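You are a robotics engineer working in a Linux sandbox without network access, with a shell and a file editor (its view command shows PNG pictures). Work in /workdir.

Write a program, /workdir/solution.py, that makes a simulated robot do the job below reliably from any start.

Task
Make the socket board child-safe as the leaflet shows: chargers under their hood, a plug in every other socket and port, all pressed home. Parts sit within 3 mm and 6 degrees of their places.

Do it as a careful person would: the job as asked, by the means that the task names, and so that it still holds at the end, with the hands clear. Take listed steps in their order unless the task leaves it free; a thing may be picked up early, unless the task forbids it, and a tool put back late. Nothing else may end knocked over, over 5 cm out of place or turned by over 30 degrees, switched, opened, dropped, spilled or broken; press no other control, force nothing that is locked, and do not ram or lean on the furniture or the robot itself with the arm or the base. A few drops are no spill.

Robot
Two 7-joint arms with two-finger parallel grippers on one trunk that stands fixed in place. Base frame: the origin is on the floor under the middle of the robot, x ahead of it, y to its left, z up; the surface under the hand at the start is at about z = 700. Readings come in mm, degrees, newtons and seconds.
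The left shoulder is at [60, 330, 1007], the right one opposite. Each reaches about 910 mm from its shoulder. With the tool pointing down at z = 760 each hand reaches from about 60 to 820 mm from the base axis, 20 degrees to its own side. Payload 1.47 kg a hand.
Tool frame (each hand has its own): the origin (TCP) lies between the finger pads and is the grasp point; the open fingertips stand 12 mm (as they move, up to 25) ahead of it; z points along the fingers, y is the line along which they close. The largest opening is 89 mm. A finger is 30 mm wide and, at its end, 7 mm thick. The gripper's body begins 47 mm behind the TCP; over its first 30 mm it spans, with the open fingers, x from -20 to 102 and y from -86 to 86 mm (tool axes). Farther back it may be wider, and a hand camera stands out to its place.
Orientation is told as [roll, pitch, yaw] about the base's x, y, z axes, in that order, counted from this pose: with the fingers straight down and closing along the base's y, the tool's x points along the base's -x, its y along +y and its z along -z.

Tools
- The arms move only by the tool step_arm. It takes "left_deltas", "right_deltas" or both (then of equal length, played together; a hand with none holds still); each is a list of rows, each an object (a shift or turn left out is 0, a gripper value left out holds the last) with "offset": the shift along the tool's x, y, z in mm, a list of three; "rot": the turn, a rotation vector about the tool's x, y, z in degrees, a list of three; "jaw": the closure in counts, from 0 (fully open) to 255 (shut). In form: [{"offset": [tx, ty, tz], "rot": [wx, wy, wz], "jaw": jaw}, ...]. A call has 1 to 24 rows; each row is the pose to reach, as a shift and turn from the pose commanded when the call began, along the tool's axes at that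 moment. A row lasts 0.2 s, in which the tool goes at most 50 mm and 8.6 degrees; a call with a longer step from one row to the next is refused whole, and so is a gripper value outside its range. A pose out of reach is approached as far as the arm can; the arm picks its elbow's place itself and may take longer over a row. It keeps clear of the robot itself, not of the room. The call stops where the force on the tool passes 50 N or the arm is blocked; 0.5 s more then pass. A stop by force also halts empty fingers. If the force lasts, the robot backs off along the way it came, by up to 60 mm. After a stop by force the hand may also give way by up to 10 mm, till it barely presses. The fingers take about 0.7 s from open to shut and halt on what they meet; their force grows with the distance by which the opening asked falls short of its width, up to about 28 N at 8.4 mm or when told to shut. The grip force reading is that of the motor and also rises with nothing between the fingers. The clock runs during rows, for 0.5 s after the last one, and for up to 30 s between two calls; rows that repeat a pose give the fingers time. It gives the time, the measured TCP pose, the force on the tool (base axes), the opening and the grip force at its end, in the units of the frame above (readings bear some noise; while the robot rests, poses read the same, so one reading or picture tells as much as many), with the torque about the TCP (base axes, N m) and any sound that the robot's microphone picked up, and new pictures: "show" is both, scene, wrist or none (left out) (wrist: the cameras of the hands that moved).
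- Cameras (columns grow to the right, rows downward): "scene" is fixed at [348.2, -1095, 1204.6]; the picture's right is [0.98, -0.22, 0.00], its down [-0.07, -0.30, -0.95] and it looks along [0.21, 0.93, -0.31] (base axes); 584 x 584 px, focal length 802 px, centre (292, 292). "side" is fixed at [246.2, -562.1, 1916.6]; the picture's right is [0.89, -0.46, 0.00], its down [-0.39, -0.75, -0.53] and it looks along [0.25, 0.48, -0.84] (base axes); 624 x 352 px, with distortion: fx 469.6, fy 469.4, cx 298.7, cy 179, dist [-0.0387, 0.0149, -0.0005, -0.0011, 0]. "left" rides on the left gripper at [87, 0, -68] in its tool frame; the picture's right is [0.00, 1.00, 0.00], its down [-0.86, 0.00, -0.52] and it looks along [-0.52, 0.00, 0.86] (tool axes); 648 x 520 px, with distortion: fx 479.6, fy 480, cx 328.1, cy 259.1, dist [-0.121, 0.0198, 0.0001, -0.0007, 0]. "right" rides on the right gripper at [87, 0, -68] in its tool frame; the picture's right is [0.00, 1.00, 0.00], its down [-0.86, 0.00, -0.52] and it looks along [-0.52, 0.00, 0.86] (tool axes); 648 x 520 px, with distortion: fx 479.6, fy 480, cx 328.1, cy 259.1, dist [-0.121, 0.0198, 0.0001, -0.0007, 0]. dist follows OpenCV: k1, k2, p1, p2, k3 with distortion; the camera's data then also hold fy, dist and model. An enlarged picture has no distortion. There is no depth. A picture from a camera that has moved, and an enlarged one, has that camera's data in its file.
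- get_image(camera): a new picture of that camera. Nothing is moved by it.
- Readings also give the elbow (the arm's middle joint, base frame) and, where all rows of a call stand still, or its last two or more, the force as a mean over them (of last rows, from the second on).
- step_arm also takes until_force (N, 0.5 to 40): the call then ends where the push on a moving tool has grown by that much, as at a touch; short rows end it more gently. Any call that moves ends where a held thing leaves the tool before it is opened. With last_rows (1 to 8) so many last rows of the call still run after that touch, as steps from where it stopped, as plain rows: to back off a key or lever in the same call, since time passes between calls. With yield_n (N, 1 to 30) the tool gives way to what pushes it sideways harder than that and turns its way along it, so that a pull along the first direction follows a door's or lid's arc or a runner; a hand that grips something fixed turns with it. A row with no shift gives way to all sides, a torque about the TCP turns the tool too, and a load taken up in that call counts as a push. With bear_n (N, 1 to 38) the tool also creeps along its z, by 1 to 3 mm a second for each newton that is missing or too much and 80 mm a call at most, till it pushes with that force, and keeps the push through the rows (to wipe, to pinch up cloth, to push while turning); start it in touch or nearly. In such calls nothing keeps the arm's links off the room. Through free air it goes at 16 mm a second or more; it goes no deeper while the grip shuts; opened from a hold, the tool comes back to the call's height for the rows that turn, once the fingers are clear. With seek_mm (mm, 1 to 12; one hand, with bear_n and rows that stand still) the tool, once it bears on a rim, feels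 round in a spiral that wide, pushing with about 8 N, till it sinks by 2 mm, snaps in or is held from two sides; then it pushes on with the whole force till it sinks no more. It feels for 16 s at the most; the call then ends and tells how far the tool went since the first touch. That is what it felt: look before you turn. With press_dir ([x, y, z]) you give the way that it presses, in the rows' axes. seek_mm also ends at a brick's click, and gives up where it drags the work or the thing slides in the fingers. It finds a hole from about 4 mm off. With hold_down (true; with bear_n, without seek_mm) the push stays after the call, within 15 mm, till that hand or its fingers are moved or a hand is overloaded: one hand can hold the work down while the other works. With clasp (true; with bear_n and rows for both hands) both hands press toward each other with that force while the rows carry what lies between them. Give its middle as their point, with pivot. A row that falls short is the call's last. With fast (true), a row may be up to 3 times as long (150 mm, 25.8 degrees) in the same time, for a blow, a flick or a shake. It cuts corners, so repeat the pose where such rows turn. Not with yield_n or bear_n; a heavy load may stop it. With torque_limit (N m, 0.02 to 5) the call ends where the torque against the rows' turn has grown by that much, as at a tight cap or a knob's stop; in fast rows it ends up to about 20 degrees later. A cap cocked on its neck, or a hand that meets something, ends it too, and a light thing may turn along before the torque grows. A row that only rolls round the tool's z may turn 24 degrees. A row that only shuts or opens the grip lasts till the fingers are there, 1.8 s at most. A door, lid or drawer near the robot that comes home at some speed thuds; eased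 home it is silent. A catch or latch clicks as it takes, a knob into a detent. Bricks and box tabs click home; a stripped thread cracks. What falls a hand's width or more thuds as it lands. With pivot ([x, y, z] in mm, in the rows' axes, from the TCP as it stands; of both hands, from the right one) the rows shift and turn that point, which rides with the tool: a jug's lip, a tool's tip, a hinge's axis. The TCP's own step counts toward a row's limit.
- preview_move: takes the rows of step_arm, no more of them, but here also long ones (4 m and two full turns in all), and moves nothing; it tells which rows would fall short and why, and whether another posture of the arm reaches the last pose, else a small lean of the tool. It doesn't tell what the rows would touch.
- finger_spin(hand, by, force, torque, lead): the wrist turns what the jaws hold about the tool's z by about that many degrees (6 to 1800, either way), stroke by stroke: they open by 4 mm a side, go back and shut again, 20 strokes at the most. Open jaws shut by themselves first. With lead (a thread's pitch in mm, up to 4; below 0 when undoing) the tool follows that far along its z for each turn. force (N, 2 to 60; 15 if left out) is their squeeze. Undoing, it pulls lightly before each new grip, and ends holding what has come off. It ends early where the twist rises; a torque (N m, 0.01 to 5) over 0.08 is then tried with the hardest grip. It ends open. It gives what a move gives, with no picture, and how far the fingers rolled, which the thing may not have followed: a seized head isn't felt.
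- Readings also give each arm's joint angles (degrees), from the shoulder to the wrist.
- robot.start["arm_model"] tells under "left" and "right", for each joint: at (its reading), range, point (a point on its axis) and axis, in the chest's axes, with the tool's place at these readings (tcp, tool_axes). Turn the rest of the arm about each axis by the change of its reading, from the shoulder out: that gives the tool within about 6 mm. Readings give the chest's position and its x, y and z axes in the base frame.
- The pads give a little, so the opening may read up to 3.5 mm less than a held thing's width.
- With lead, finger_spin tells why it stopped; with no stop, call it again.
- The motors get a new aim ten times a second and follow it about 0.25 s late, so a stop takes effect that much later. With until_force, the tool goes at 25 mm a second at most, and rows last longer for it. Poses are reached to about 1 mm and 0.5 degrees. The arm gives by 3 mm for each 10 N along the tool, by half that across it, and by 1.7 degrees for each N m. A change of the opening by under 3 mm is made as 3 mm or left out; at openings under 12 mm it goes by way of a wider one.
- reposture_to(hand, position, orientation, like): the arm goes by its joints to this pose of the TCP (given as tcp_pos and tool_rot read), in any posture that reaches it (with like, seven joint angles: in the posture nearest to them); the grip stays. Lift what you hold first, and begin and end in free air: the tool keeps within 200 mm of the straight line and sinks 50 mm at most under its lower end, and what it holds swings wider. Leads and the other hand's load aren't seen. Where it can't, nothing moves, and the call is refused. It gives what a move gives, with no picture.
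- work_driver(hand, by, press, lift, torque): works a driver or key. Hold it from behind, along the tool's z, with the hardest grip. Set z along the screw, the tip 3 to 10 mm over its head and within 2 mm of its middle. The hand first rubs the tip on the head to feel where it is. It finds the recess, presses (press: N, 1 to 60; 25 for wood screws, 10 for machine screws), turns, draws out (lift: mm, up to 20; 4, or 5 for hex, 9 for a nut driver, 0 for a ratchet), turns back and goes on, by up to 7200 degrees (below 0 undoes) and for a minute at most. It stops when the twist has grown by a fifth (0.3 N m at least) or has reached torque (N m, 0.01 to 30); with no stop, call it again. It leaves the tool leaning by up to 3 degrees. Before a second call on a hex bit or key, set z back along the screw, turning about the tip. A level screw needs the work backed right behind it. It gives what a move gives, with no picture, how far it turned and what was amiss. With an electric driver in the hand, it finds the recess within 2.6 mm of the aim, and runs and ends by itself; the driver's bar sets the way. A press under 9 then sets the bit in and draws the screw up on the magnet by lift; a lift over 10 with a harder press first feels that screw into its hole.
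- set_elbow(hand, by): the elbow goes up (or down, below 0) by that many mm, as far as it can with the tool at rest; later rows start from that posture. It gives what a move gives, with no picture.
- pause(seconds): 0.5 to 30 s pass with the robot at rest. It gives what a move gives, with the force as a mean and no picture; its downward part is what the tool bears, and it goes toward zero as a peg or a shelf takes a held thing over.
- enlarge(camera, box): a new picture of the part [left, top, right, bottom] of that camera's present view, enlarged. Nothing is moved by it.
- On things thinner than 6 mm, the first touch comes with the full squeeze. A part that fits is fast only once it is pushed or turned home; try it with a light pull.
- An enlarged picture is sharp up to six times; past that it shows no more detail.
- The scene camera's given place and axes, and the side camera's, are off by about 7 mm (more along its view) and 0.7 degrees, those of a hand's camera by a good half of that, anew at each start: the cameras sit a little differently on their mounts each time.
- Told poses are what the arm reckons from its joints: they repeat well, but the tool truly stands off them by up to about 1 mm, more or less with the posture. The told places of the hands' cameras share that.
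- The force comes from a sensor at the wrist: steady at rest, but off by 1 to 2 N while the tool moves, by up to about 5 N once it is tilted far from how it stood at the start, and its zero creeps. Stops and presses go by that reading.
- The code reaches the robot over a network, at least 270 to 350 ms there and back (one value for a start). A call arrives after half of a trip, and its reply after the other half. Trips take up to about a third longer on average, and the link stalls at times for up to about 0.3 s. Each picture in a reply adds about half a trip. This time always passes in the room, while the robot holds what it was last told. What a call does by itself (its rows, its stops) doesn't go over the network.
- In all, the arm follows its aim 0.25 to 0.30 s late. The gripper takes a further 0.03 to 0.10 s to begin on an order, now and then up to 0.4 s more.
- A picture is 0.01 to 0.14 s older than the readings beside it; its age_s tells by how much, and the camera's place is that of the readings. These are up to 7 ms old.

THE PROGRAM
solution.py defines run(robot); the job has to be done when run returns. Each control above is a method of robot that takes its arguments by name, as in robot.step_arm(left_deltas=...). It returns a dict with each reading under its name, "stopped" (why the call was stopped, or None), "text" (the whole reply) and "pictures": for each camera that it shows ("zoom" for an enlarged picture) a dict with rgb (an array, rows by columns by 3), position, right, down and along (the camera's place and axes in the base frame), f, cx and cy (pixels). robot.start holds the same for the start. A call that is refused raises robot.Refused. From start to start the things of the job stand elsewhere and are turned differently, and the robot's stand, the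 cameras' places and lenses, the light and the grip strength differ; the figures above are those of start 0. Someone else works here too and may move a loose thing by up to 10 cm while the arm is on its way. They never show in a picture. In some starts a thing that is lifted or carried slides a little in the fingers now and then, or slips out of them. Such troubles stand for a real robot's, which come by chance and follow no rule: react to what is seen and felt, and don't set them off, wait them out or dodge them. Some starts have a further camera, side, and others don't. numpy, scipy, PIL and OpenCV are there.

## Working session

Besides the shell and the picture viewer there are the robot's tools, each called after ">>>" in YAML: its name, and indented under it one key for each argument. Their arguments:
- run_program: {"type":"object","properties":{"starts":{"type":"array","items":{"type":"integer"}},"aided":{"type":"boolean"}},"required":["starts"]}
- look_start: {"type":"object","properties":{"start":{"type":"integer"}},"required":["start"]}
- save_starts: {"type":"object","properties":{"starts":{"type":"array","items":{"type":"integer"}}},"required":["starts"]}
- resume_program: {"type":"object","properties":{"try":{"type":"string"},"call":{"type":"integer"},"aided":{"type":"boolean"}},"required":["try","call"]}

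Start 0 reads:
time_s: 0.0
left_tcp_pos: [493.6, 190.9, 980.1]
left_tool_rot: [0.0, 0.0, 0.0]
left_wrist_force: [0.0, 0.0, 0.0]
left_ft_torque: [0.0, 0.0, 0.0]
left_finger_gap: 88.8
left_grasp_force: 0.0
left_joint angles: [16.5, -3.2, 1.2, 118.3, 0.1, 64.8, -162.3]
left_elbow: [94.0, 319.0, 1301.7]
right_tcp_pos: [428.7, -173.6, 1070.1]
right_tool_rot: [0.0, -0.1, 0.1]
right_wrist_force: [0.0, 0.0, 0.0]
right_ft_torque: [0.0, 0.0, 0.0]
right_finger_gap: 88.8
right_grasp_force: 0.0
right_joint angles: [83.8, -25.8, -48.7, 115.1, -19.3, 82.9, -139.6]
right_elbow: [89.2, -429.9, 1285.9]
chest position: [-0.0, -0.2, 1007.1]
chest axes: [[1.0, -0.0002, 0.0], [0.0002, 1.0, 0.0], [0.0, 0.0, 1.0]]
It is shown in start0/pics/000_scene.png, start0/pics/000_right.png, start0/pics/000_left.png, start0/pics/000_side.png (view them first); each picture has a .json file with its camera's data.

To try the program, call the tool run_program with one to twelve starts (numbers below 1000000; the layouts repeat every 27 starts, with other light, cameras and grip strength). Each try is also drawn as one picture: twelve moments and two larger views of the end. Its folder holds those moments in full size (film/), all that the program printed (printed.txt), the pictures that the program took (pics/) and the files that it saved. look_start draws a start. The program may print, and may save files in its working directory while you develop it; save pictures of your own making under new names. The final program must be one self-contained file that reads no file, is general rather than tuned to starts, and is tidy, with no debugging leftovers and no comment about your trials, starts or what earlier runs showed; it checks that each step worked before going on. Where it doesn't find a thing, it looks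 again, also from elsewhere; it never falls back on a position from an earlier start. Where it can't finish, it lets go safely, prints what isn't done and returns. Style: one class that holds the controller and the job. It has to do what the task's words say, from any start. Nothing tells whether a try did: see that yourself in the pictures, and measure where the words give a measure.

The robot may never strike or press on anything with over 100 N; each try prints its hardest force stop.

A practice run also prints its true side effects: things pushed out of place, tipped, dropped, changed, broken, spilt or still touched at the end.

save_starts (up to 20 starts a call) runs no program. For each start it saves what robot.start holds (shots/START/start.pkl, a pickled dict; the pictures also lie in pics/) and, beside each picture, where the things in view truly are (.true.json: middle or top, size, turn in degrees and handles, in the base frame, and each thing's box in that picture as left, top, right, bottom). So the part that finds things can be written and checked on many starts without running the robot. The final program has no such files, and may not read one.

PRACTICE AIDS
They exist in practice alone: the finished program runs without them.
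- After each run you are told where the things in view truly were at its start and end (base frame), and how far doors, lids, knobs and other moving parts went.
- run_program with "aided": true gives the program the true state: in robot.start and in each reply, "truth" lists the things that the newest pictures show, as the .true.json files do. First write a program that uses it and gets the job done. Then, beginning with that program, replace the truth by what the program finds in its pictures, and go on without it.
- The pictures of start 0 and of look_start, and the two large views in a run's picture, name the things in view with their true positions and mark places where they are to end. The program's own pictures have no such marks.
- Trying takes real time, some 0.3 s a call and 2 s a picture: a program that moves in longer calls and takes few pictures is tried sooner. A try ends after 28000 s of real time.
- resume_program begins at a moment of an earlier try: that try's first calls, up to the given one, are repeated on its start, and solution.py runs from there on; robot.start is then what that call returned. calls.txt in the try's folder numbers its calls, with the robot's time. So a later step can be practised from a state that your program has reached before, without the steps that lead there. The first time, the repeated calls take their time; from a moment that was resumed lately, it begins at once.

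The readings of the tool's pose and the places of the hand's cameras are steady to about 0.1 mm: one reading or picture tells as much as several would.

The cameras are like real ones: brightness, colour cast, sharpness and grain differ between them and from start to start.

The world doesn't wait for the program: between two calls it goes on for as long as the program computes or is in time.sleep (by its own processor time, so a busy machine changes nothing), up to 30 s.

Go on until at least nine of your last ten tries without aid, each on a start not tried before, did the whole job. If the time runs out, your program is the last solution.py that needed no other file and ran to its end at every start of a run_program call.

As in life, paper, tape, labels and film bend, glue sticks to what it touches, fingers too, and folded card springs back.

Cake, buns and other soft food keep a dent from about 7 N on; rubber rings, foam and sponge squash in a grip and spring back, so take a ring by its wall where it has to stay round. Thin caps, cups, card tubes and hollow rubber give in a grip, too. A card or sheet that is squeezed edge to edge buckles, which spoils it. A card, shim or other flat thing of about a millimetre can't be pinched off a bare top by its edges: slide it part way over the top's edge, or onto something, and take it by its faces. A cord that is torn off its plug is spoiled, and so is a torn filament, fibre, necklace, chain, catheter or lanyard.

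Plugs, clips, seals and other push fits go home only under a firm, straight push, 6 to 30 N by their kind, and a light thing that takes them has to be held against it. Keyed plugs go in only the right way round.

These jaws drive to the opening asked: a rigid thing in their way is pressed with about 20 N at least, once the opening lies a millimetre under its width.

```bash
cd /workdir; ls -laR . | head -50; cat start0/pics/*.json; nproc; python3 -V; python3 -c "import cv2, scipy, numpy; print(cv2.__version__, scipy.__version__, numpy.__version__)"
```

```text
.:
total 16
drwxr-xr-x  4 agent agent 4096 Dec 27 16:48 .
drwxr-xr-x 22 root  root  4096 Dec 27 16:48 ..
drwxr-xr-x  2 agent agent 4096 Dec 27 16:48 pics
drwxr-xr-x  3 agent agent 4096 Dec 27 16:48 start0

./pics:
total 8
drwxr-xr-x 2 agent agent 4096 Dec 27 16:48 .
drwxr-xr-x 4 agent agent 4096 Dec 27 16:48 ..

./start0:
total 12
drwxr-xr-x 3 agent agent 4096 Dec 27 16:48 .
drwxr-xr-x 4 agent agent 4096 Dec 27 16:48 ..
drwxr-xr-x 2 agent agent 4096 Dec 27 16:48 pics

./start0/pics:
total 1840
drwxr-xr-x 2 agent agent   4096 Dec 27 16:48 .
drwxr-xr-x 3 agent agent   4096 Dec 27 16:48 ..
-rw-r--r-- 1 agent agent    273 Jan  1  1970 000_left.json
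-rw-r--r-- 1 agent agent 521793 Jan  1  1970 000_left.png
-rw-r--r-- 1 agent agent    271 Jan  1  1970 000_right.json
-rw-r--r-- 1 agent agent 466146 Jan  1  1970 000_right.png
-rw-r--r-- 1 agent agent    196 Jan  1  1970 000_scene.json
-rw-r--r-- 1 agent agent 537469 Jan  1  1970 000_scene.png
-rw-r--r-- 1 agent agent    277 Jan  1  1970 000_side.json
-rw-r--r-- 1 agent agent 326717 Jan  1  1970 000_side.png
{"position": [407.3, 191.5, 1048.2], "right": [0.0003, 1.0, -0.0003], "down": [0.8559, -0.0001, 0.5172], "along": [0.5172, -0.0004, -0.8559], "f": 479.6, "cx": 328.1, "cy": 259.1, "fy": 480.0, "dist": [-0.121, 0.0198, 0.0001, -0.0007, 0], "model": "radial", "age_s": 0.041}{"position": [342.6, -173.6, 1137.5], "right": [-0.0022, 1.0, -0.0001], "down": [0.8548, 0.002, 0.5189], "along": [0.5189, 0.001, -0.8548], "f": 479.6, "cx": 328.1, "cy": 259.1, "fy": 480.0, "dist": [-0.121, 0.0198, 0.0001, -0.0007, 0], "model": "radial", "age_s": 0.015}{"position": [348.2, -1095.0, 1204.6], "right": [0.9755, -0.2201, 0.0], "down": [-0.068, -0.3015, -0.951], "along": [0.2093, 0.9277, -0.3091], "f": 802.3, "cx": 292.0, "cy": 292.0, "age_s": 0.071}{"position": [246.2, -562.1, 1916.6], "right": [0.8887, -0.4585, 0.0], "down": [-0.3874, -0.7509, -0.5349], "along": [0.2453, 0.4754, -0.8449], "f": 469.6, "cx": 298.7, "cy": 179.0, "fy": 469.4, "dist": [-0.0387, 0.0149, -0.0005, -0.0011, 0], "model": "radial", "age_s": 0.043}2
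Python 3.13.15
4.12.0 1.16.1 2.3.5
```

View /workdir/start0/pics/000_scene.png

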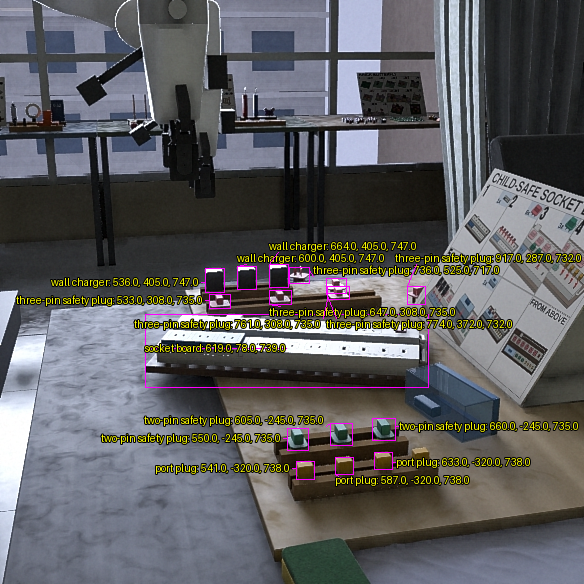

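View /workdir/start0/pics/000_right.png

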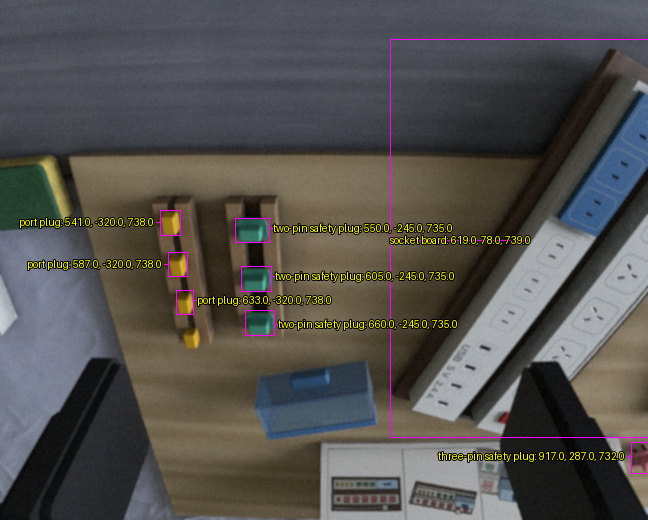

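View /workdir/start0/pics/000_left.png

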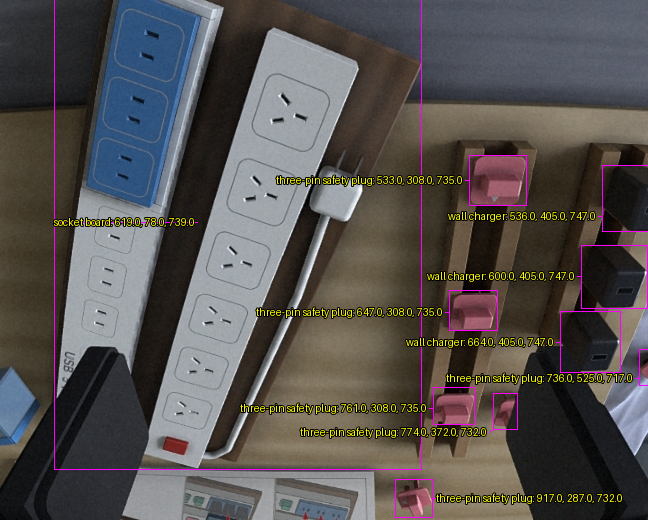

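View /workdir/start0/pics/000_side.png

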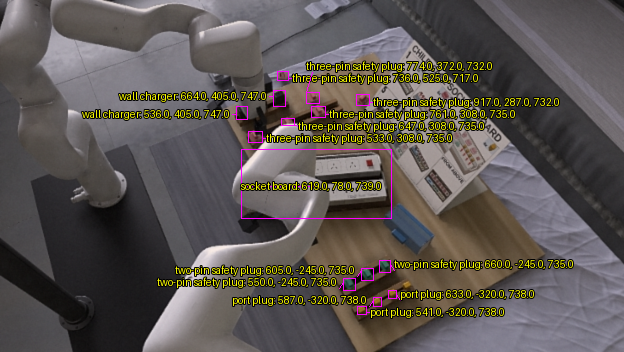

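>>> save_starts:
  starts: [0,1,2,3,4,5,6,7,8,9,10,11,12,13]

```text
shots/0: start.pkl, pics/000_scene.true.json, pics/000_right.true.json, pics/000_left.true.json, pics/000_side.true.json
shots/1: start.pkl, pics/000_scene.true.json, pics/000_right.true.json, pics/000_left.true.json, pics/000_side.true.json
shots/2: start.pkl, pics/000_scene.true.json, pics/000_right.true.json, pics/000_left.true.json, pics/000_side.true.json
shots/3: start.pkl, pics/000_scene.true.json, pics/000_right.true.json, pics/000_left.true.json, pics/000_side.true.json
shots/4: start.pkl, pics/000_scene.true.json, pics/000_right.true.json, pics/000_left.true.json, pics/000_side.true.json
shots/5: start.pkl, pics/000_scene.true.json, pics/000_right.true.json, pics/000_left.true.json, pics/000_side.true.json
shots/6: start.pkl, pics/000_scene.true.json, pics/000_right.true.json, pics/000_left.true.json, pics/000_side.true.json
shots/7: start.pkl, pics/000_scene.true.json, pics/000_right.true.json, pics/000_left.true.json, pics/000_side.true.json
shots/8: start.pkl, pics/000_scene.true.json, pics/000_right.true.json, pics/000_left.true.json, pics/000_side.true.json
shots/9: start.pkl, pics/000_scene.true.json, pics/000_right.true.json, pics/000_left.true.json, pics/000_side.true.json
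shots/10: start.pkl, pics/000_scene.true.json, pics/000_right.true.json, pics/000_left.true.json, pics/000_side.true.json
shots/11: start.pkl, pics/000_scene.true.json, pics/000_right.true.json, pics/000_left.true.json, pics/000_side.true.json
shots/12: start.pkl, pics/000_scene.true.json, pics/000_right.true.json, pics/000_left.true.json, pics/000_side.true.json
shots/13: start.pkl, pics/000_scene.true.json, pics/000_right.true.json, pics/000_left.true.json, pics/000_side.true.json
```

```bash
cd /workdir; ls -R shots | head -40; ls pics | head -30
```

```text
shots:
0
1
10
11
12
13
2
3
4
5
6
7
8
9

shots/0:
pics
start.pkl

shots/0/pics:
000_left.json
000_left.png
000_left.true.json
000_right.json
000_right.png
000_right.true.json
000_scene.json
000_scene.png
000_scene.true.json
000_side.json
000_side.png
000_side.true.json

shots/1:
pics
start.pkl

shots/1/pics:
000_left.json
```

>>> save_starts:
  starts: [14,15,16,17,18,19,20,21,22,23,24,25,26,27]

```text
shots/14: start.pkl, pics/000_scene.true.json, pics/000_right.true.json, pics/000_left.true.json, pics/000_side.true.json
shots/15: start.pkl, pics/000_scene.true.json, pics/000_right.true.json, pics/000_left.true.json, pics/000_side.true.json
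shots/16: start.pkl, pics/000_scene.true.json, pics/000_right.true.json, pics/000_left.true.json, pics/000_side.true.json
shots/17: start.pkl, pics/000_scene.true.json, pics/000_right.true.json, pics/000_left.true.json, pics/000_side.true.json
shots/18: start.pkl, pics/000_scene.true.json, pics/000_right.true.json, pics/000_left.true.json, pics/000_side.true.json
shots/19: start.pkl, pics/000_scene.true.json, pics/000_right.true.json, pics/000_left.true.json, pics/000_side.true.json
shots/20: start.pkl, pics/000_scene.true.json, pics/000_right.true.json, pics/000_left.true.json, pics/000_side.true.json
shots/21: start.pkl, pics/000_scene.true.json, pics/000_right.true.json, pics/000_left.true.json, pics/000_side.true.json
shots/22: start.pkl, pics/000_scene.true.json, pics/000_right.true.json, pics/000_left.true.json, pics/000_side.true.json
shots/23: start.pkl, pics/000_scene.true.json, pics/000_right.true.json, pics/000_left.true.json, pics/000_side.true.json
shots/24: start.pkl, pics/000_scene.true.json, pics/000_right.true.json, pics/000_left.true.json, pics/000_side.true.json
shots/25: start.pkl, pics/000_scene.true.json, pics/000_right.true.json, pics/000_left.true.json, pics/000_side.true.json
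shots/26: start.pkl, pics/000_scene.true.json, pics/000_right.true.json, pics/000_left.true.json, pics/000_side.true.json
shots/27: start.pkl, pics/000_scene.true.json, pics/000_right.true.json, pics/000_left.true.json, pics/000_side.true.json
```

```bash
cd /workdir; cat shots/0/pics/000_scene.true.json; echo; cat shots/0/pics/000_left.true.json; echo; python3 -c "
import pickle
d=pickle.load(open('shots/0/start.pkl','rb'))
for k,v in d.items():
    if k=='pictures':
        for c,p in v.items(): print(c,{a:(b if a!='rgb' else b.shape) for a,b in p.items()})
    else: print(k,':',v)
"
```

```text
{"time_s": 0.0, "things": [{"name": "socket board", "centre": [619.0, 78.0, 739.0], "size": [430.0, 200.0, 50.0], "yaw": -22.0, "tilt": 0, "foot_top_z": [712.0, 766.0], "box": [145, 314, 428, 387]}, {"name": "wall charger", "centre": [536.0, 405.0, 747.0], "size": [28.0, 34.0, 56.0], "yaw": -90.0, "tilt": 0, "foot_top_z": [719.0, 775.0], "box": [205, 268, 224, 292]}, {"name": "wall charger", "centre": [600.0, 405.0, 747.0], "size": [28.0, 34.0, 56.0], "yaw": -90.0, "tilt": 0, "foot_top_z": [719.0, 775.0], "box": [237, 266, 256, 289]}, {"name": "wall charger", "centre": [664.0, 405.0, 747.0], "size": [28.0, 34.0, 56.0], "yaw": -90.0, "tilt": 0, "foot_top_z": [719.0, 775.0], "box": [269, 264, 288, 287]}, {"name": "three-pin safety plug", "centre": [533.0, 308.0, 735.0], "size": [36.0, 36.0, 34.0], "yaw": -90.0, "tilt": 0, "foot_top_z": [718.0, 752.0], "box": [209, 294, 230, 308]}, {"name": "three-pin safety plug", "centre": [736.0, 525.0, 717.0], "size": [36.0, 36.0, 34.0], "yaw": 144.0, "tilt": 180, "foot_top_z": [700.0, 734.0], "box": [289, 267, 309, 283]}, {"name": "three-pin safety plug", "centre": [647.0, 308.0, 735.0], "size": [36.0, 36.0, 34.0], "yaw": -90.0, "tilt": 0,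 "foot_top_z": [718.0, 752.0], "box": [269, 290, 291, 304]}, {"name": "three-pin safety plug", "centre": [774.0, 372.0, 732.0], "size": [36.0, 36.0, 34.0], "yaw": -93.0, "tilt": 0, "foot_top_z": [715.0, 749.0], "box": [326, 278, 346, 293]}, {"name": "three-pin safety plug", "centre": [761.0, 308.0, 735.0], "size": [36.0, 36.0, 34.0], "yaw": -90.0, "tilt": 0, "foot_top_z": [718.0, 752.0], "box": [327, 286, 349, 299]}, {"name": "three-pin safety plug", "centre": [917.0, 287.0, 732.0], "size": [36.0, 36.0, 34.0], "yaw": -160.0, "tilt": 0, "foot_top_z": [715.0, 749.0], "box": [407, 286, 425, 304]}, {"name": "two-pin safety plug", "centre": [550.0, -245.0, 735.0], "size": [30.0, 22.0, 33.0], "yaw": -90.0, "tilt": 0, "foot_top_z": [719.0, 752.0], "box": [287, 428, 308, 450]}, {"name": "two-pin safety plug", "centre": [605.0, -245.0, 735.0], "size": [30.0, 22.0, 33.0], "yaw": -90.0, "tilt": 0, "foot_top_z": [719.0, 752.0], "box": [330, 423, 352, 445]}, {"name": "two-pin safety plug", "centre": [660.0, -245.0, 735.0], "size": [30.0, 22.0, 33.0], "yaw": -90.0, "tilt": 0, "foot_top_z": [719.0, 752.0], "box": [372, 418, 395, 440]}, {"name": "port plug", "centre": [541.0, -320.0, 738.0], "size": [13.0, 18.0, 24.0], "yaw": -90.0, "tilt": 0, "foot_top_z": [726.0, 750.0], "box": [296, 461, 314, 479]}, {"name": "port plug", "centre": [587.0, -320.0, 738.0], "size": [13.0, 18.0, 24.0], "yaw": -90.0, "tilt": 0, "foot_top_z": [726.0, 750.0], "box": [335, 457, 353, 474]}, {"name": "port plug", "centre": [633.0, -320.0, 738.0], "size": [13.0, 18.0, 24.0], "yaw": -90.0, "tilt": 0, "foot_top_z": [726.0, 750.0], "box": [374, 452, 392, 469]}]}
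{"time_s": 0.0, "things": [{"name": "socket board", "centre": [619.0, 78.0, 739.0], "size": [430.0, 200.0, 50.0], "yaw": -22.0, "tilt": 0, "foot_top_z": [712.0, 766.0], "box": [54, -21, 421, 469]}, {"name": "wall charger", "centre": [536.0, 405.0, 747.0], "size": [28.0, 34.0, 56.0], "yaw": -90.0, "tilt": 0, "foot_top_z": [719.0, 775.0], "box": [602, 165, 670, 231]}, {"name": "wall charger", "centre": [600.0, 405.0, 747.0], "size": [28.0, 34.0, 56.0], "yaw": -90.0, "tilt": 0, "foot_top_z": [719.0, 775.0], "box": [581, 245, 647, 308]}, {"name": "wall charger", "centre": [664.0, 405.0, 747.0], "size": [28.0, 34.0, 56.0], "yaw": -90.0, "tilt": 0, "foot_top_z": [719.0, 775.0], "box": [560, 311, 620, 372]}, {"name": "three-pin safety plug", "centre": [533.0, 308.0, 735.0], "size": [36.0, 36.0, 34.0], "yaw": -90.0, "tilt": 0, "foot_top_z": [718.0, 752.0], "box": [469, 155, 526, 205]}, {"name": "three-pin safety plug", "centre": [736.0, 525.0, 717.0], "size": [36.0, 36.0, 34.0], "yaw": 144.0, "tilt": 180, "foot_top_z": [700.0, 734.0], "box": [639, 349, 668, 385]}, {"name": "three-pin safety plug", "centre": [647.0, 308.0, 735.0], "size": [36.0, 36.0, 34.0], "yaw": -90.0, "tilt": 0, "foot_top_z": [718.0, 752.0], "box": [449, 290, 497, 330]}, {"name": "three-pin safety plug", "centre": [774.0, 372.0, 732.0], "size": [36.0, 36.0, 34.0], "yaw": -93.0, "tilt": 0, "foot_top_z": [715.0, 749.0], "box": [493, 393, 517, 429]}, {"name": "three-pin safety plug", "centre": [761.0, 308.0, 735.0], "size": [36.0, 36.0, 34.0], "yaw": -90.0, "tilt": 0, "foot_top_z": [718.0, 752.0], "box": [433, 387, 474, 424]}, {"name": "three-pin safety plug", "centre": [917.0, 287.0, 732.0], "size": [36.0, 36.0, 34.0], "yaw": -160.0, "tilt": 0, "foot_top_z": [715.0, 749.0], "box": [395, 479, 432, 517]}, {"name":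 "two-pin safety plug", "centre": [550.0, -245.0, 735.0], "size": [30.0, 22.0, 33.0], "yaw": -90.0, "tilt": 0, "foot_top_z": [719.0, 752.0]}, {"name": "two-pin safety plug", "centre": [605.0, -245.0, 735.0], "size": [30.0, 22.0, 33.0], "yaw": -90.0, "tilt": 0, "foot_top_z": [719.0, 752.0]}, {"name": "two-pin safety plug", "centre": [660.0, -245.0, 735.0], "size": [30.0, 22.0, 33.0], "yaw": -90.0, "tilt": 0, "foot_top_z": [719.0, 752.0]}, {"name": "port plug", "centre": [541.0, -320.0, 738.0], "size": [13.0, 18.0, 24.0], "yaw": -90.0, "tilt": 0, "foot_top_z": [726.0, 750.0]}, {"name": "port plug", "centre": [587.0, -320.0, 738.0], "size": [13.0, 18.0, 24.0], "yaw": -90.0, "tilt": 0, "foot_top_z": [726.0, 750.0]}, {"name": "port plug", "centre": [633.0, -320.0, 738.0], "size": [13.0, 18.0, 24.0], "yaw": -90.0, "tilt": 0, "foot_top_z": [726.0, 750.0]}]}
stopped : None
text : time_s: 0.0
left_tcp_pos: [493.6, 190.9, 980.1]
left_tool_rot: [0.0, 0.0, 0.0]
left_wrist_force: [0.0, 0.0, 0.0]
left_ft_torque: [0.0, 0.0, 0.0]
left_finger_gap: 88.8
left_grasp_force: 0.0
left_joint angles: [16.5, -3.2, 1.2, 118.3, 0.1, 64.8, -162.3]
left_elbow: [94.0, 319.0, 1301.7]
right_tcp_pos: [428.7, -173.6, 1070.1]
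right_tool_rot: [0.0, -0.1, 0.1]
right_wrist_force: [0.0, 0.0, 0.0]
right_ft_torque: [0.0, 0.0, 0.0]
right_finger_gap: 88.8
right_grasp_force: 0.0
right_joint angles: [83.8, -25.8, -48.7, 115.1, -19.3, 82.9, -139.6]
right_elbow: [89.2, -429.9, 1285.9]
chest position: [-0.0, -0.2, 1007.1]
chest axes: [[1.0, -0.0002, 0.0], [0.0002, 1.0, 0.0], [0.0, 0.0, 1.0]]
time_s : 0.0
left_tcp_pos : [493.6, 190.9, 980.1]
left_tool_rot : [0.0, 0.0, 0.0]
left_wrist_force : [0.0, 0.0, 0.0]
left_ft_torque : [0.0, 0.0, 0.0]
left_finger_gap : 88.8
left_grasp_force : 0.0
left_joint angles : [16.5, -3.2, 1.2, 118.3, 0.1, 64.8, -162.3]
left_elbow : [94.0, 319.0, 1301.7]
right_tcp_pos : [428.7, -173.6, 1070.1]
right_tool_rot : [0.0, -0.1, 0.1]
right_wrist_force : [0.0, 0.0, 0.0]
right_ft_torque : [0.0, 0.0, 0.0]
right_finger_gap : 88.8
right_grasp_force : 0.0
right_joint angles : [83.8, -25.8, -48.7, 115.1, -19.3, 82.9, -139.6]
right_elbow : [89.2, -429.9, 1285.9]
chest position : [-0.0, -0.2, 1007.1]
chest axes : [[1.0, -0.0002, 0.0], [0.0002, 1.0, 0.0], [0.0, 0.0, 1.0]]
scene {'position': array([  348.2, -1095. ,  1204.6]), 'right': array([ 0.9755, -0.2201,  0.    ]), 'down': array([-0.068 , -0.3015, -0.951 ]), 'along': array([ 0.2093,  0.9277, -0.3091]), 'f': 802.3, 'cx': 292.0, 'cy': 292.0, 'age_s': 0.071, 'rgb': (584, 584, 3)}
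right {'position': array([ 342.6, -173.6, 1137.5]), 'right': array([-2.2e-03,  1.0e+00, -1.0e-04]), 'down': array([0.8548, 0.002 , 0.5189]), 'along': array([ 0.5189,  0.001 , -0.8548]), 'f': 479.6, 'cx': 328.1, 'cy': 259.1, 'fy': 480.0, 'dist': array([-1.21e-01,  1.98e-02,  1.00e-04, -7.00e-04,  0.00e+00]), 'model': 'radial', 'age_s': 0.015, 'rgb': (520, 648, 3)}
left {'position': array([ 407.3,  191.5, 1048.2]), 'right': array([ 3.e-04,  1.e+00, -3.e-04]), 'down': array([ 8.559e-01, -1.000e-04,  5.172e-01]), 'along': array([ 5.172e-01, -4.000e-04, -8.559e-01]), 'f': 479.6, 'cx': 328.1, 'cy': 259.1, 'fy': 480.0, 'dist': array([-1.21e-01,  1.98e-02,  1.00e-04, -7.00e-04,  0.00e+00]), 'model': 'radial', 'age_s': 0.041, 'rgb': (520, 648, 3)}
side {'position': array([ 246.2, -562.1, 1916.6]), 'right': array([ 0.8887, -0.4585,  0.    ]), 'down': array([-0.3874, -0.7509, -0.5349]), 'along': array([ 0.2453,  0.4754, -0.8449]), 'f': 469.6, 'cx': 298.7, 'cy': 179.0, 'fy': 469.4, 'dist': array([-0.0387,  0.0149, -0.0005, -0.0011,  0.    ]), 'model': 'radial', 'age_s': 0.043, 'rgb': (352, 624, 3)}
arm_model : {'left': {'at': [16.53, -3.17, 1.23, 118.34, 0.07, 64.82, -162.28], 'range': [[-175.0, 175.0], [-116.0, 118.0], [-175.0, 175.0], [-3.0, 181.0], [-175.0, 175.0], [-95.0, 178.0], [-175.0, 175.0]], 'point': [[60.0, 330.0, 0.0], [60.0, 330.0, 0.0], [44.4, 334.6, 292.6], [94.4, 318.6, 295.5], [421.0, 214.1, 219.9], [421.0, 214.1, 219.9], [493.4, 191.0, 122.9]], 'axis': [[0.0, 0.0, -1.0], [0.2845, 0.9587, 0.0], [0.0531, -0.0158, -0.9985], [0.305, 0.9524, 0.0012], [-0.8621, 0.2756, 0.4253], [0.3045, 0.9525, 0.0], [-0.0002, 0.0, 1.0]], 'slides': [False, False, False, False, False, False, False], 'tcp': [493.4, 191.0, -26.9], 'tool_axes': [[-1.0, 0.0001, -0.0002], [0.0001, 1.0, 0.0], [0.0002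, 0.0, -1.0]]}, 'right': {'at': [83.83, -25.82, -48.73, 115.11, -19.32, 82.9, -139.58], 'range': [[-175.0, 175.0], [-116.0, 118.0], [-175.0, 175.0], [-3.0, 181.0], [-175.0, 175.0], [-95.0, 178.0], [-175.0, 175.0]], 'point': [[60.0, -330.0, 0.0], [60.0, -330.0, 0.0], [46.3, -456.9, 263.7], [88.9, -430.1, 278.8], [370.6, -222.8, 309.7], [370.6, -222.8, 309.7], [428.5, -173.3, 212.9]], 'axis': [[0.0, 0.0, 1.0], [-0.9942, 0.1074, 0.0], [-0.0468, -0.433, 0.9002], [-0.5831, 0.7435, 0.3274], [0.7543, 0.6452, -0.1218], [-0.6501, 0.7598, -0.0011], [0.0021, 0.0003, -1.0]], 'slides': [False, False, False, False, False, False, False], 'tcp': [428.9, -173.3, 63.1], 'tool_axes': [[-1.0, -0.0022, -0.0021], [-0.0022, 1.0, 0.0003], [0.0021, 0.0003, -1.0]]}}
```

```bash
cd /workdir; mkdir -p dev; cat > dev/mont.py <<'E'
import cv2,numpy as np,sys
def mont(files,cols,scale,out):
    ims=[cv2.imread(f) for f in files]
    ims=[cv2.resize(i,None,fx=scale,fy=scale,interpolation=cv2.INTER_AREA if scale<1 else cv2.INTER_CUBIC) for i in ims]
    h=max(i.shape[0] for i in ims);w=max(i.shape[1] for i in ims)
    rows=(len(ims)+cols-1)//cols
    M=np.zeros((rows*h,cols*w,3),np.uint8)
    for k,(i,f) in enumerate(zip(ims,files)):
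        M[k//cols*h:k//cols*h+i.shape[0],k%cols*w:k%cols*w+i.shape[1]]=i
        cv2.putText(M,f[-28:],(k%cols*w+3,k//cols*h+14),0,0.45,(0,255,255),1)
    cv2.imwrite(out,M)
if __name__=='__main__':
    mont(sys.argv[4:],int(sys.argv[2]),float(sys.argv[3]),sys.argv[1])
E
python3 dev/mont.py dev/m1.png 3 0.9 $(for i in 0 1 2 3 4 5 6 7 8; do echo shots/$i/pics/000_scene.png; done)
python3 - <<'E'
import json,glob
for s in range(28):
    T={}
    for f in glob.glob(f'shots/{s}/pics/*.true.json'):
        for t in json.load(open(f))['things']:
            T[(t['name'],tuple(t['centre']))]=t
    print('--',s,len(glob.glob(f'shots/{s}/pics/*.png')))
    last=None
    for k in sorted(T):
        t=T[k]
        if k[0]!=last: print('\n ' if last else ' ',k[0],t['size'],end=': ');last=k[0]
        print('(%d,%d,%d y%d%s)'%(*t['centre'],t['yaw'],' t%d'%t['tilt'] if t['tilt'] else ''),end=' ')
    print()
E
```

```text
-- 0 4
  port plug [13.0, 18.0, 24.0]: (541,-320,738 y-90) (587,-320,738 y-90) (633,-320,738 y-90) 
  socket board [430.0, 200.0, 50.0]: (619,78,739 y-22) 
  three-pin safety plug [36.0, 36.0, 34.0]: (533,308,735 y-90) (647,308,735 y-90) (736,525,717 y144 t180) (761,308,735 y-90) (774,372,732 y-93) (917,287,732 y-160) 
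  two-pin safety plug [30.0, 22.0, 33.0]: (550,-245,735 y-90) (605,-245,735 y-90) (660,-245,735 y-90) 
  wall charger [28.0, 34.0, 56.0]: (536,405,747 y-90) (600,405,747 y-90) (664,405,747 y-90) 
-- 1 4
  port plug [13.0, 18.0, 24.0]: (541,-320,738 y-90) (587,-320,738 y-90) (633,-320,738 y-90) 
  socket board [430.0, 200.0, 50.0]: (663,30,740 y-90) 
  three-pin safety plug [36.0, 36.0, 34.0]: (525,230,732 y-79) (595,537,716 y89 t131) (664,305,735 y-101) (696,470,732 y-34) (726,401,732 y-175) (829,417,732 y60) 
  two-pin safety plug [30.0, 22.0, 33.0]: (550,-245,735 y-90) (605,-245,735 y-90) (660,-245,735 y-90) 
  wall charger [28.0, 34.0, 56.0]: (536,405,747 y-90) (600,405,747 y-90) (664,405,747 y-90) 
-- 2 4
  port plug [13.0, 18.0, 24.0]: (541,-270,738 y-90) (587,-270,738 y-90) (633,-270,738 y-90) 
  socket board [430.0, 200.0, 50.0]: (529,189,738 y5 t1) 
  three-pin safety plug [36.0, 36.0, 34.0]: (532,358,735 y-90) (629,357,735 y-114) (722,360,735 y88) (800,266,732 y121) (804,459,732 y-35) (868,331,731 y-175 t60) 
  two-pin safety plug [30.0, 22.0, 33.0]: (550,-195,735 y-90) (605,-195,735 y-90) (660,-195,735 y-90) 
  wall charger [28.0, 34.0, 56.0]: (536,455,747 y-90) (600,455,747 y-90) (664,455,747 y-90) 
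-- 3 4
  port plug [13.0, 18.0, 24.0]: (591,-320,738 y-90) (637,-320,738 y-90) (683,-320,738 y-90) 
  socket board [430.0, 200.0, 50.0]: (660,-2,739 y-170) 
  three-pin safety plug [36.0, 36.0, 34.0]: (621,505,717 y-56) (706,222,732 y142) (745,497,717 y153) (840,420,732 y-72) (864,255,732 y-60) (886,181,732 y82) 
  two-pin safety plug [30.0, 22.0, 33.0]: (600,-245,735 y-90) (655,-245,735 y-90) (710,-245,735 y-90) 
  wall charger [28.0, 34.0, 56.0]: (586,405,747 y-90) (650,405,747 y-90) (714,405,747 y-90) 
-- 4 4
  port plug [13.0, 18.0, 24.0]: (541,-370,738 y-90) (587,-370,738 y-90) (633,-370,738 y-90) 
  socket board [430.0, 200.0, 50.0]: (562,36,739 y156 t1) 
  three-pin safety plug [36.0, 36.0, 34.0]: (555,481,716 y-68 t131) (570,257,735 y152) (743,307,731 y-28 t60) (804,384,732 y80) (846,290,733 y105 t12) (849,96,732 y89) 
  two-pin safety plug [30.0, 22.0, 33.0]: (550,-295,735 y-90) (605,-295,735 y-90) (660,-295,735 y-90) 
  wall charger [28.0, 34.0, 56.0]: (536,355,747 y-90) (600,355,747 y-90) (664,355,747 y-90) 
-- 5 4
  port plug [13.0, 18.0, 24.0]: (541,-370,738 y-90) (587,-370,738 y-90) (633,-370,738 y-90) 
  socket board [430.0, 200.0, 50.0]: (530,-5,738 y156 t1) 
  three-pin safety plug [36.0, 36.0, 34.0]: (654,202,731 y-78 t60) (680,421,732 y13) (704,258,735 y-90) (779,358,732 y100) (832,116,732 y-132) (847,322,732 y-142) 
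  two-pin safety plug [30.0, 22.0, 33.0]: (550,-295,735 y-90) (605,-295,735 y-90) (660,-295,735 y-90) 
  wall charger [28.0, 34.0, 56.0]: (536,355,747 y-90) (600,355,747 y-90) (664,355,747 y-90) 
-- 6 4
  port plug [13.0, 18.0, 24.0]: (541,-370,738 y-90) (587,-370,738 y-90) (633,-370,738 y-90) 
  socket board [430.0, 200.0, 50.0]: (578,-37,740 y-86) 
  three-pin safety plug [36.0, 36.0, 34.0]: (573,488,717 y97 t180) (695,447,717 y72) (765,174,732 y-128) (771,338,732 y-88) (839,174,732 y-123) (846,311,732 y164) 
  two-pin safety plug [30.0, 22.0, 33.0]: (550,-295,735 y-90) (605,-295,735 y-90) (660,-295,735 y-90) 
  wall charger [28.0, 34.0, 56.0]: (536,355,747 y-90) (600,355,747 y-90) (664,355,747 y-90) 
-- 7 4
  port plug [13.0, 18.0, 24.0]: (541,-270,738 y-90) (587,-270,738 y-90) (633,-270,738 y-90) 
  socket board [430.0, 200.0, 50.0]: (518,66,738 y156 t1) 
  three-pin safety plug [36.0, 36.0, 34.0]: (523,310,732 y30) (728,435,732 y34) (743,513,732 y5) (813,228,732 y-140) (852,399,733 y90 t6) (912,388,732 y68) 
  two-pin safety plug [30.0, 22.0, 33.0]: (550,-195,735 y-90) (605,-195,735 y-90) (660,-195,735 y-90) 
  wall charger [28.0, 34.0, 56.0]: (536,455,747 y-90) (600,455,747 y-90) (664,455,747 y-90) 
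-- 8 4
  port plug [13.0, 18.0, 24.0]: (541,-420,738 y-90) (587,-420,738 y-90) (633,-420,738 y-90) 
  socket board [430.0, 200.0, 50.0]: (585,-61,740 y-101) 
  three-pin safety plug [36.0, 36.0, 34.0]: (533,208,735 y-90) (564,396,717 y4) (677,389,717 y109) (756,207,735 y-150) (789,53,732 y68) (880,272,732 y-36) 
  two-pin safety plug [30.0, 22.0, 33.0]: (550,-345,735 y-90) (605,-345,735 y-90) (660,-345,735 y-90) 
  wall charger [28.0, 34.0, 56.0]: (536,305,747 y-90) (600,305,747 y-90) (664,305,747 y-90) 
-- 9 4
  port plug [13.0, 18.0, 24.0]: (541,-220,738 y-90) (587,-220,738 y-90) (633,-220,738 y-90) 
  socket board [430.0, 200.0, 50.0]: (611,100,740 y-150) 
  three-pin safety plug [36.0, 36.0, 34.0]: (568,330,732 y-159) (652,412,735 y-70) (728,512,732 y-7) (745,353,732 y-117) (798,488,732 y-123) (879,484,732 y75) 
  two-pin safety plug [30.0, 22.0, 33.0]: (550,-145,735 y-90) (605,-145,735 y-90) (660,-145,735 y-90) 
  wall charger [28.0, 34.0, 56.0]: (536,505,747 y-90) (600,505,747 y-90) (664,505,747 y-90) 
-- 10 4
  port plug [13.0, 18.0, 24.0]: (541,-420,738 y-90) (587,-420,738 y-90) (633,-420,738 y-90) 
  socket board [430.0, 200.0, 50.0]: (663,-70,740 y-90) 
  three-pin safety plug [36.0, 36.0, 34.0]: (706,208,735 y168) (706,393,717 y62) (764,278,732 y25) (816,55,732 y-4) (853,265,732 y-170) (884,181,732 y-165) 
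  two-pin safety plug [30.0, 22.0, 33.0]: (550,-345,735 y-90) (605,-345,735 y-90) (660,-345,735 y-90) 
  wall charger [28.0, 34.0, 56.0]: (536,305,747 y-90) (600,305,747 y-90) (664,305,747 y-90) 
-- 11 4
  port plug [13.0, 18.0, 24.0]: (541,-320,738 y-90) (587,-320,738 y-90) (633,-320,738 y-90) 
  socket board [430.0, 200.0, 50.0]: (641,-74,739 y-173) 
  three-pin safety plug [36.0, 36.0, 34.0]: (625,145,732 y-5) (675,543,716 y145 t131) (712,498,718 y-10 t52) (754,374,732 y-53) (826,422,732 y-72) (872,307,732 y-173) 
  two-pin safety plug [30.0, 22.0, 33.0]: (550,-245,735 y-90) (605,-245,735 y-90) (660,-245,735 y-90) 
  wall charger [28.0, 34.0, 56.0]: (536,405,747 y-90) (600,405,747 y-90) (664,405,747 y-90) 
-- 12 4
  port plug [13.0, 18.0, 24.0]: (591,-370,738 y-90) (637,-370,738 y-90) (683,-370,738 y-90) 
  socket board [430.0, 200.0, 50.0]: (652,-143,739 y-1) 
  three-pin safety plug [36.0, 36.0, 34.0]: (576,161,732 y-103) (653,97,732 y-79) (683,449,718 y-32 t51) (766,123,732 y42) (796,350,732 y11) (858,306,732 y-160) 
  two-pin safety plug [30.0, 22.0, 33.0]: (600,-295,735 y-90) (655,-295,735 y-90) (710,-295,735 y-90) 
  wall charger [28.0, 34.0, 56.0]: (586,355,747 y-90) (650,355,747 y-90) (714,355,747 y-90) 
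-- 13 4
  port plug [13.0, 18.0, 24.0]: (541,-420,738 y-90) (587,-420,738 y-90) (633,-420,738 y-90) 
  socket board [430.0, 200.0, 50.0]: (544,-148,739 y164 t1) 
  three-pin safety plug [36.0, 36.0, 34.0]: (562,397,717 y151) (615,71,732 y-156) (732,86,732 y51) (748,328,732 y-43) (774,161,731 y-148 t60) (825,294,732 y-115) 
  two-pin safety plug [30.0, 22.0, 33.0]: (550,-345,735 y-90) (605,-345,735 y-90) (660,-345,735 y-90) 
  wall charger [28.0, 34.0, 56.0]: (536,305,747 y-90) (600,305,747 y-90) (664,305,747 y-90) 
-- 14 4
  port plug [13.0, 18.0, 24.0]: (541,-420,738 y-90) (587,-420,738 y-90) (633,-420,738 y-90) 
  socket board [430.0, 200.0, 50.0]: (589,-54,739 y1) 
  three-pin safety plug [36.0, 36.0, 34.0]: (529,102,732 y86) (597,112,732 y-115) (726,428,717 y-22 t180) (780,276,732 y-88) (805,328,732 y100) (852,255,732 y170) 
  two-pin safety plug [30.0, 22.0, 33.0]: (550,-345,735 y-90) (605,-345,735 y-90) (660,-345,735 y-90) 
  wall charger [28.0, 34.0, 56.0]: (536,305,747 y-90) (600,305,747 y-90) (664,305,747 y-90) 
-- 15 4
  port plug [13.0, 18.0, 24.0]: (541,-420,738 y-90) (587,-420,738 y-90) (633,-420,738 y-90) 
  socket board [430.0, 200.0, 50.0]: (538,-71,740 y-105) 
  three-pin safety plug [36.0, 36.0, 34.0]: (589,208,735 y-90) (620,434,716 y-69 t131) (723,322,732 y-177) (789,269,732 y-74) (800,329,732 y148) (916,193,732 y60) 
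  two-pin safety plug [30.0, 22.0, 33.0]: (550,-345,735 y-90) (605,-345,735 y-90) (660,-345,735 y-90) 
  wall charger [28.0, 34.0, 56.0]: (536,305,747 y-90) (600,305,747 y-90) (664,305,747 y-90) 
-- 16 4
  port plug [13.0, 18.0, 24.0]: (541,-320,738 y-90) (587,-320,738 y-90) (633,-320,738 y-90) 
  socket board [430.0, 200.0, 50.0]: (550,67,739 y-170) 
  three-pin safety plug [36.0, 36.0, 34.0]: (555,500,717 y127) (590,308,735 y-90) (657,489,717 y-100) (761,388,732 y-21) (836,361,732 y-176) (916,278,732 y-21) 
  two-pin safety plug [30.0, 22.0, 33.0]: (550,-245,735 y-90) (605,-245,735 y-90) (660,-245,735 y-90) 
  wall charger [28.0, 34.0, 56.0]: (536,405,747 y-90) (600,405,747 y-90) (664,405,747 y-90) 
-- 17 4
  port plug [13.0, 18.0, 24.0]: (541,-320,738 y-90) (587,-320,738 y-90) (633,-320,738 y-90) 
  socket board [430.0, 200.0, 50.0]: (635,-23,739 y8) 
  three-pin safety plug [36.0, 36.0, 34.0]: (523,194,732 y67) (535,544,716 y2 t131) (686,493,717 y53) (743,352,733 y145 t6) (833,183,732 y-77) (880,307,732 y158) 
  two-pin safety plug [30.0, 22.0, 33.0]: (550,-245,735 y-90) (605,-245,735 y-90) (660,-245,735 y-90) 
  wall charger [28.0, 34.0, 56.0]: (536,405,747 y-90) (600,405,747 y-90) (664,405,747 y-90) 
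-- 18 4
  port plug [13.0, 18.0, 24.0]: (541,-370,738 y-90) (587,-370,738 y-90) (633,-370,738 y-90) 
  socket board [430.0, 200.0, 50.0]: (588,-60,739 y-158) 
  three-pin safety plug [36.0, 36.0, 34.0]: (596,308,731 y52 t60) (629,186,732 y-22) (684,449,717 y-89) (776,162,732 y-115) (793,356,732 y-122) (902,266,732 y8) 
  two-pin safety plug [30.0, 22.0, 33.0]: (550,-295,735 y-90) (605,-295,735 y-90) (660,-295,735 y-90) 
  wall charger [28.0, 34.0, 56.0]: (536,355,747 y-90) (600,355,747 y-90) (664,355,747 y-90) 
-- 19 4
  port plug [13.0, 18.0, 24.0]: (591,-370,738 y-90) (637,-370,738 y-90) (683,-370,738 y-90) 
  socket board [430.0, 200.0, 50.0]: (668,-37,739 y8) 
  three-pin safety plug [36.0, 36.0, 34.0]: (629,141,732 y164) (640,447,717 y-40) (708,174,732 y-38) (818,485,716 y83 t131) (829,205,732 y-57) (856,138,732 y64) 
  two-pin safety plug [30.0, 22.0, 33.0]: (600,-295,735 y-90) (655,-295,735 y-90) (710,-295,735 y-90) 
  wall charger [28.0, 34.0, 56.0]: (586,355,747 y-90) (650,355,747 y-90) (714,355,747 y-90) 
-- 20 4
  port plug [13.0, 18.0, 24.0]: (541,-320,738 y-90) (587,-320,738 y-90) (633,-320,738 y-90) 
  socket board [430.0, 200.0, 50.0]: (568,-27,739 y-24 t1) 
  three-pin safety plug [36.0, 36.0, 34.0]: (528,497,716 y-13 t60) (563,345,733 y-151 t10) (617,194,732 y-64) (741,398,732 y172) (809,250,731 y-107 t60) (851,390,732 y40) 
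  two-pin safety plug [30.0, 22.0, 33.0]: (550,-245,735 y-90) (605,-245,735 y-90) (660,-245,735 y-90) 
  wall charger [28.0, 34.0, 56.0]: (536,405,747 y-90) (600,405,747 y-90) (664,405,747 y-90) 
-- 21 4
  port plug [13.0, 18.0, 24.0]: (541,-420,738 y-90) (587,-420,738 y-90) (633,-420,738 y-90) 
  socket board [430.0, 200.0, 50.0]: (528,-76,738 y-158 t1) 
  three-pin safety plug [36.0, 36.0, 34.0]: (533,208,735 y-90) (611,212,735 y76) (699,255,731 y116 t60) (766,352,732 y-88) (768,277,732 y-127) (835,292,732 y31) 
  two-pin safety plug [30.0, 22.0, 33.0]: (550,-345,735 y-90) (605,-345,735 y-90) (660,-345,735 y-90) 
  wall charger [28.0, 34.0, 56.0]: (536,305,747 y-90) (600,305,747 y-90) (664,305,747 y-90) 
-- 22 4
  port plug [13.0, 18.0, 24.0]: (541,-420,738 y-90) (587,-420,738 y-90) (633,-420,738 y-90) 
  socket board [430.0, 200.0, 50.0]: (564,-69,740 y136) 
  three-pin safety plug [36.0, 36.0, 34.0]: (533,208,735 y-90) (590,208,735 y-90) (696,363,732 y-19) (704,208,735 y-90) (731,296,732 y99) (839,256,731 y-118 t60) 
  two-pin safety plug [30.0, 22.0, 33.0]: (550,-345,735 y-90) (605,-345,735 y-90) (660,-345,735 y-90) 
  wall charger [28.0, 34.0, 56.0]: (536,305,747 y-90) (600,305,747 y-90) (664,305,747 y-90) 
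-- 23 4
  port plug [13.0, 18.0, 24.0]: (541,-370,738 y-90) (587,-370,738 y-90) (633,-370,738 y-90) 
  socket board [430.0, 200.0, 50.0]: (578,-1,739 y8) 
  three-pin safety plug [36.0, 36.0, 34.0]: (570,452,717 y94) (588,166,732 y-157) (594,295,733 y179 t9) (807,363,732 y32) (844,111,732 y168) (905,241,732 y149) 
  two-pin safety plug [30.0, 22.0, 33.0]: (550,-295,735 y-90) (605,-295,735 y-90) (660,-295,735 y-90) 
  wall charger [28.0, 34.0, 56.0]: (536,355,747 y-90) (600,355,747 y-90) (664,355,747 y-90) 
-- 24 4
  port plug [13.0, 18.0, 24.0]: (541,-320,738 y-90) (587,-320,738 y-90) (633,-320,738 y-90) 
  socket board [430.0, 200.0, 50.0]: (603,17,739 y169) 
  three-pin safety plug [36.0, 36.0, 34.0]: (526,214,732 y-18) (640,499,717 y75) (747,447,732 y-23) (815,422,732 y29) (831,203,732 y64) (902,338,732 y143) 
  two-pin safety plug [30.0, 22.0, 33.0]: (550,-245,735 y-90) (605,-245,735 y-90) (660,-245,735 y-90) 
  wall charger [28.0, 34.0, 56.0]: (536,405,747 y-90) (600,405,747 y-90) (664,405,747 y-90) 
-- 25 4
  port plug [13.0, 18.0, 24.0]: (541,-270,738 y-90) (587,-270,738 y-90) (633,-270,738 y-90) 
  socket board [430.0, 200.0, 50.0]: (534,39,739 y30 t1) 
  three-pin safety plug [36.0, 36.0, 34.0]: (533,358,735 y-90) (599,359,735 y63) (604,583,716 y69 t131) (644,515,732 y-15) (689,588,717 y-54 t180) (798,273,732 y16) 
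  two-pin safety plug [30.0, 22.0, 33.0]: (550,-195,735 y-90) (605,-195,735 y-90) (660,-195,735 y-90) 
  wall charger [28.0, 34.0, 56.0]: (536,455,747 y-90) (600,455,747 y-90) (664,455,747 y-90) 
-- 26 4
  port plug [13.0, 18.0, 24.0]: (541,-420,738 y-90) (587,-420,738 y-90) (633,-420,738 y-90) 
  socket board [430.0, 200.0, 50.0]: (559,-77,739 y-174) 
  three-pin safety plug [36.0, 36.0, 34.0]: (541,107,732 y-82) (600,396,717 y-88) (655,369,732 y76) (806,97,732 y-137) (846,263,732 y-35) (882,193,732 y131) 
  two-pin safety plug [30.0, 22.0, 33.0]: (550,-345,735 y-90) (605,-345,735 y-90) (660,-345,735 y-90) 
  wall charger [28.0, 34.0, 56.0]: (536,305,747 y-90) (600,305,747 y-90) (664,305,747 y-90) 
-- 27 4
  port plug [13.0, 18.0, 24.0]: (541,-320,738 y-90) (587,-320,738 y-90) (633,-320,738 y-90) 
  socket board [430.0, 200.0, 50.0]: (619,78,739 y-22) 
  three-pin safety plug [36.0, 36.0, 34.0]: (533,308,735 y-90) (647,308,735 y-90) (736,525,717 y144 t180) (761,308,735 y-90) (774,372,732 y-93) (917,287,732 y-160) 
  two-pin safety plug [30.0, 22.0, 33.0]: (550,-245,735 y-90) (605,-245,735 y-90) (660,-245,735 y-90) 
  wall charger [28.0, 34.0, 56.0]: (536,405,747 y-90) (600,405,747 y-90) (664,405,747 y-90) 
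```

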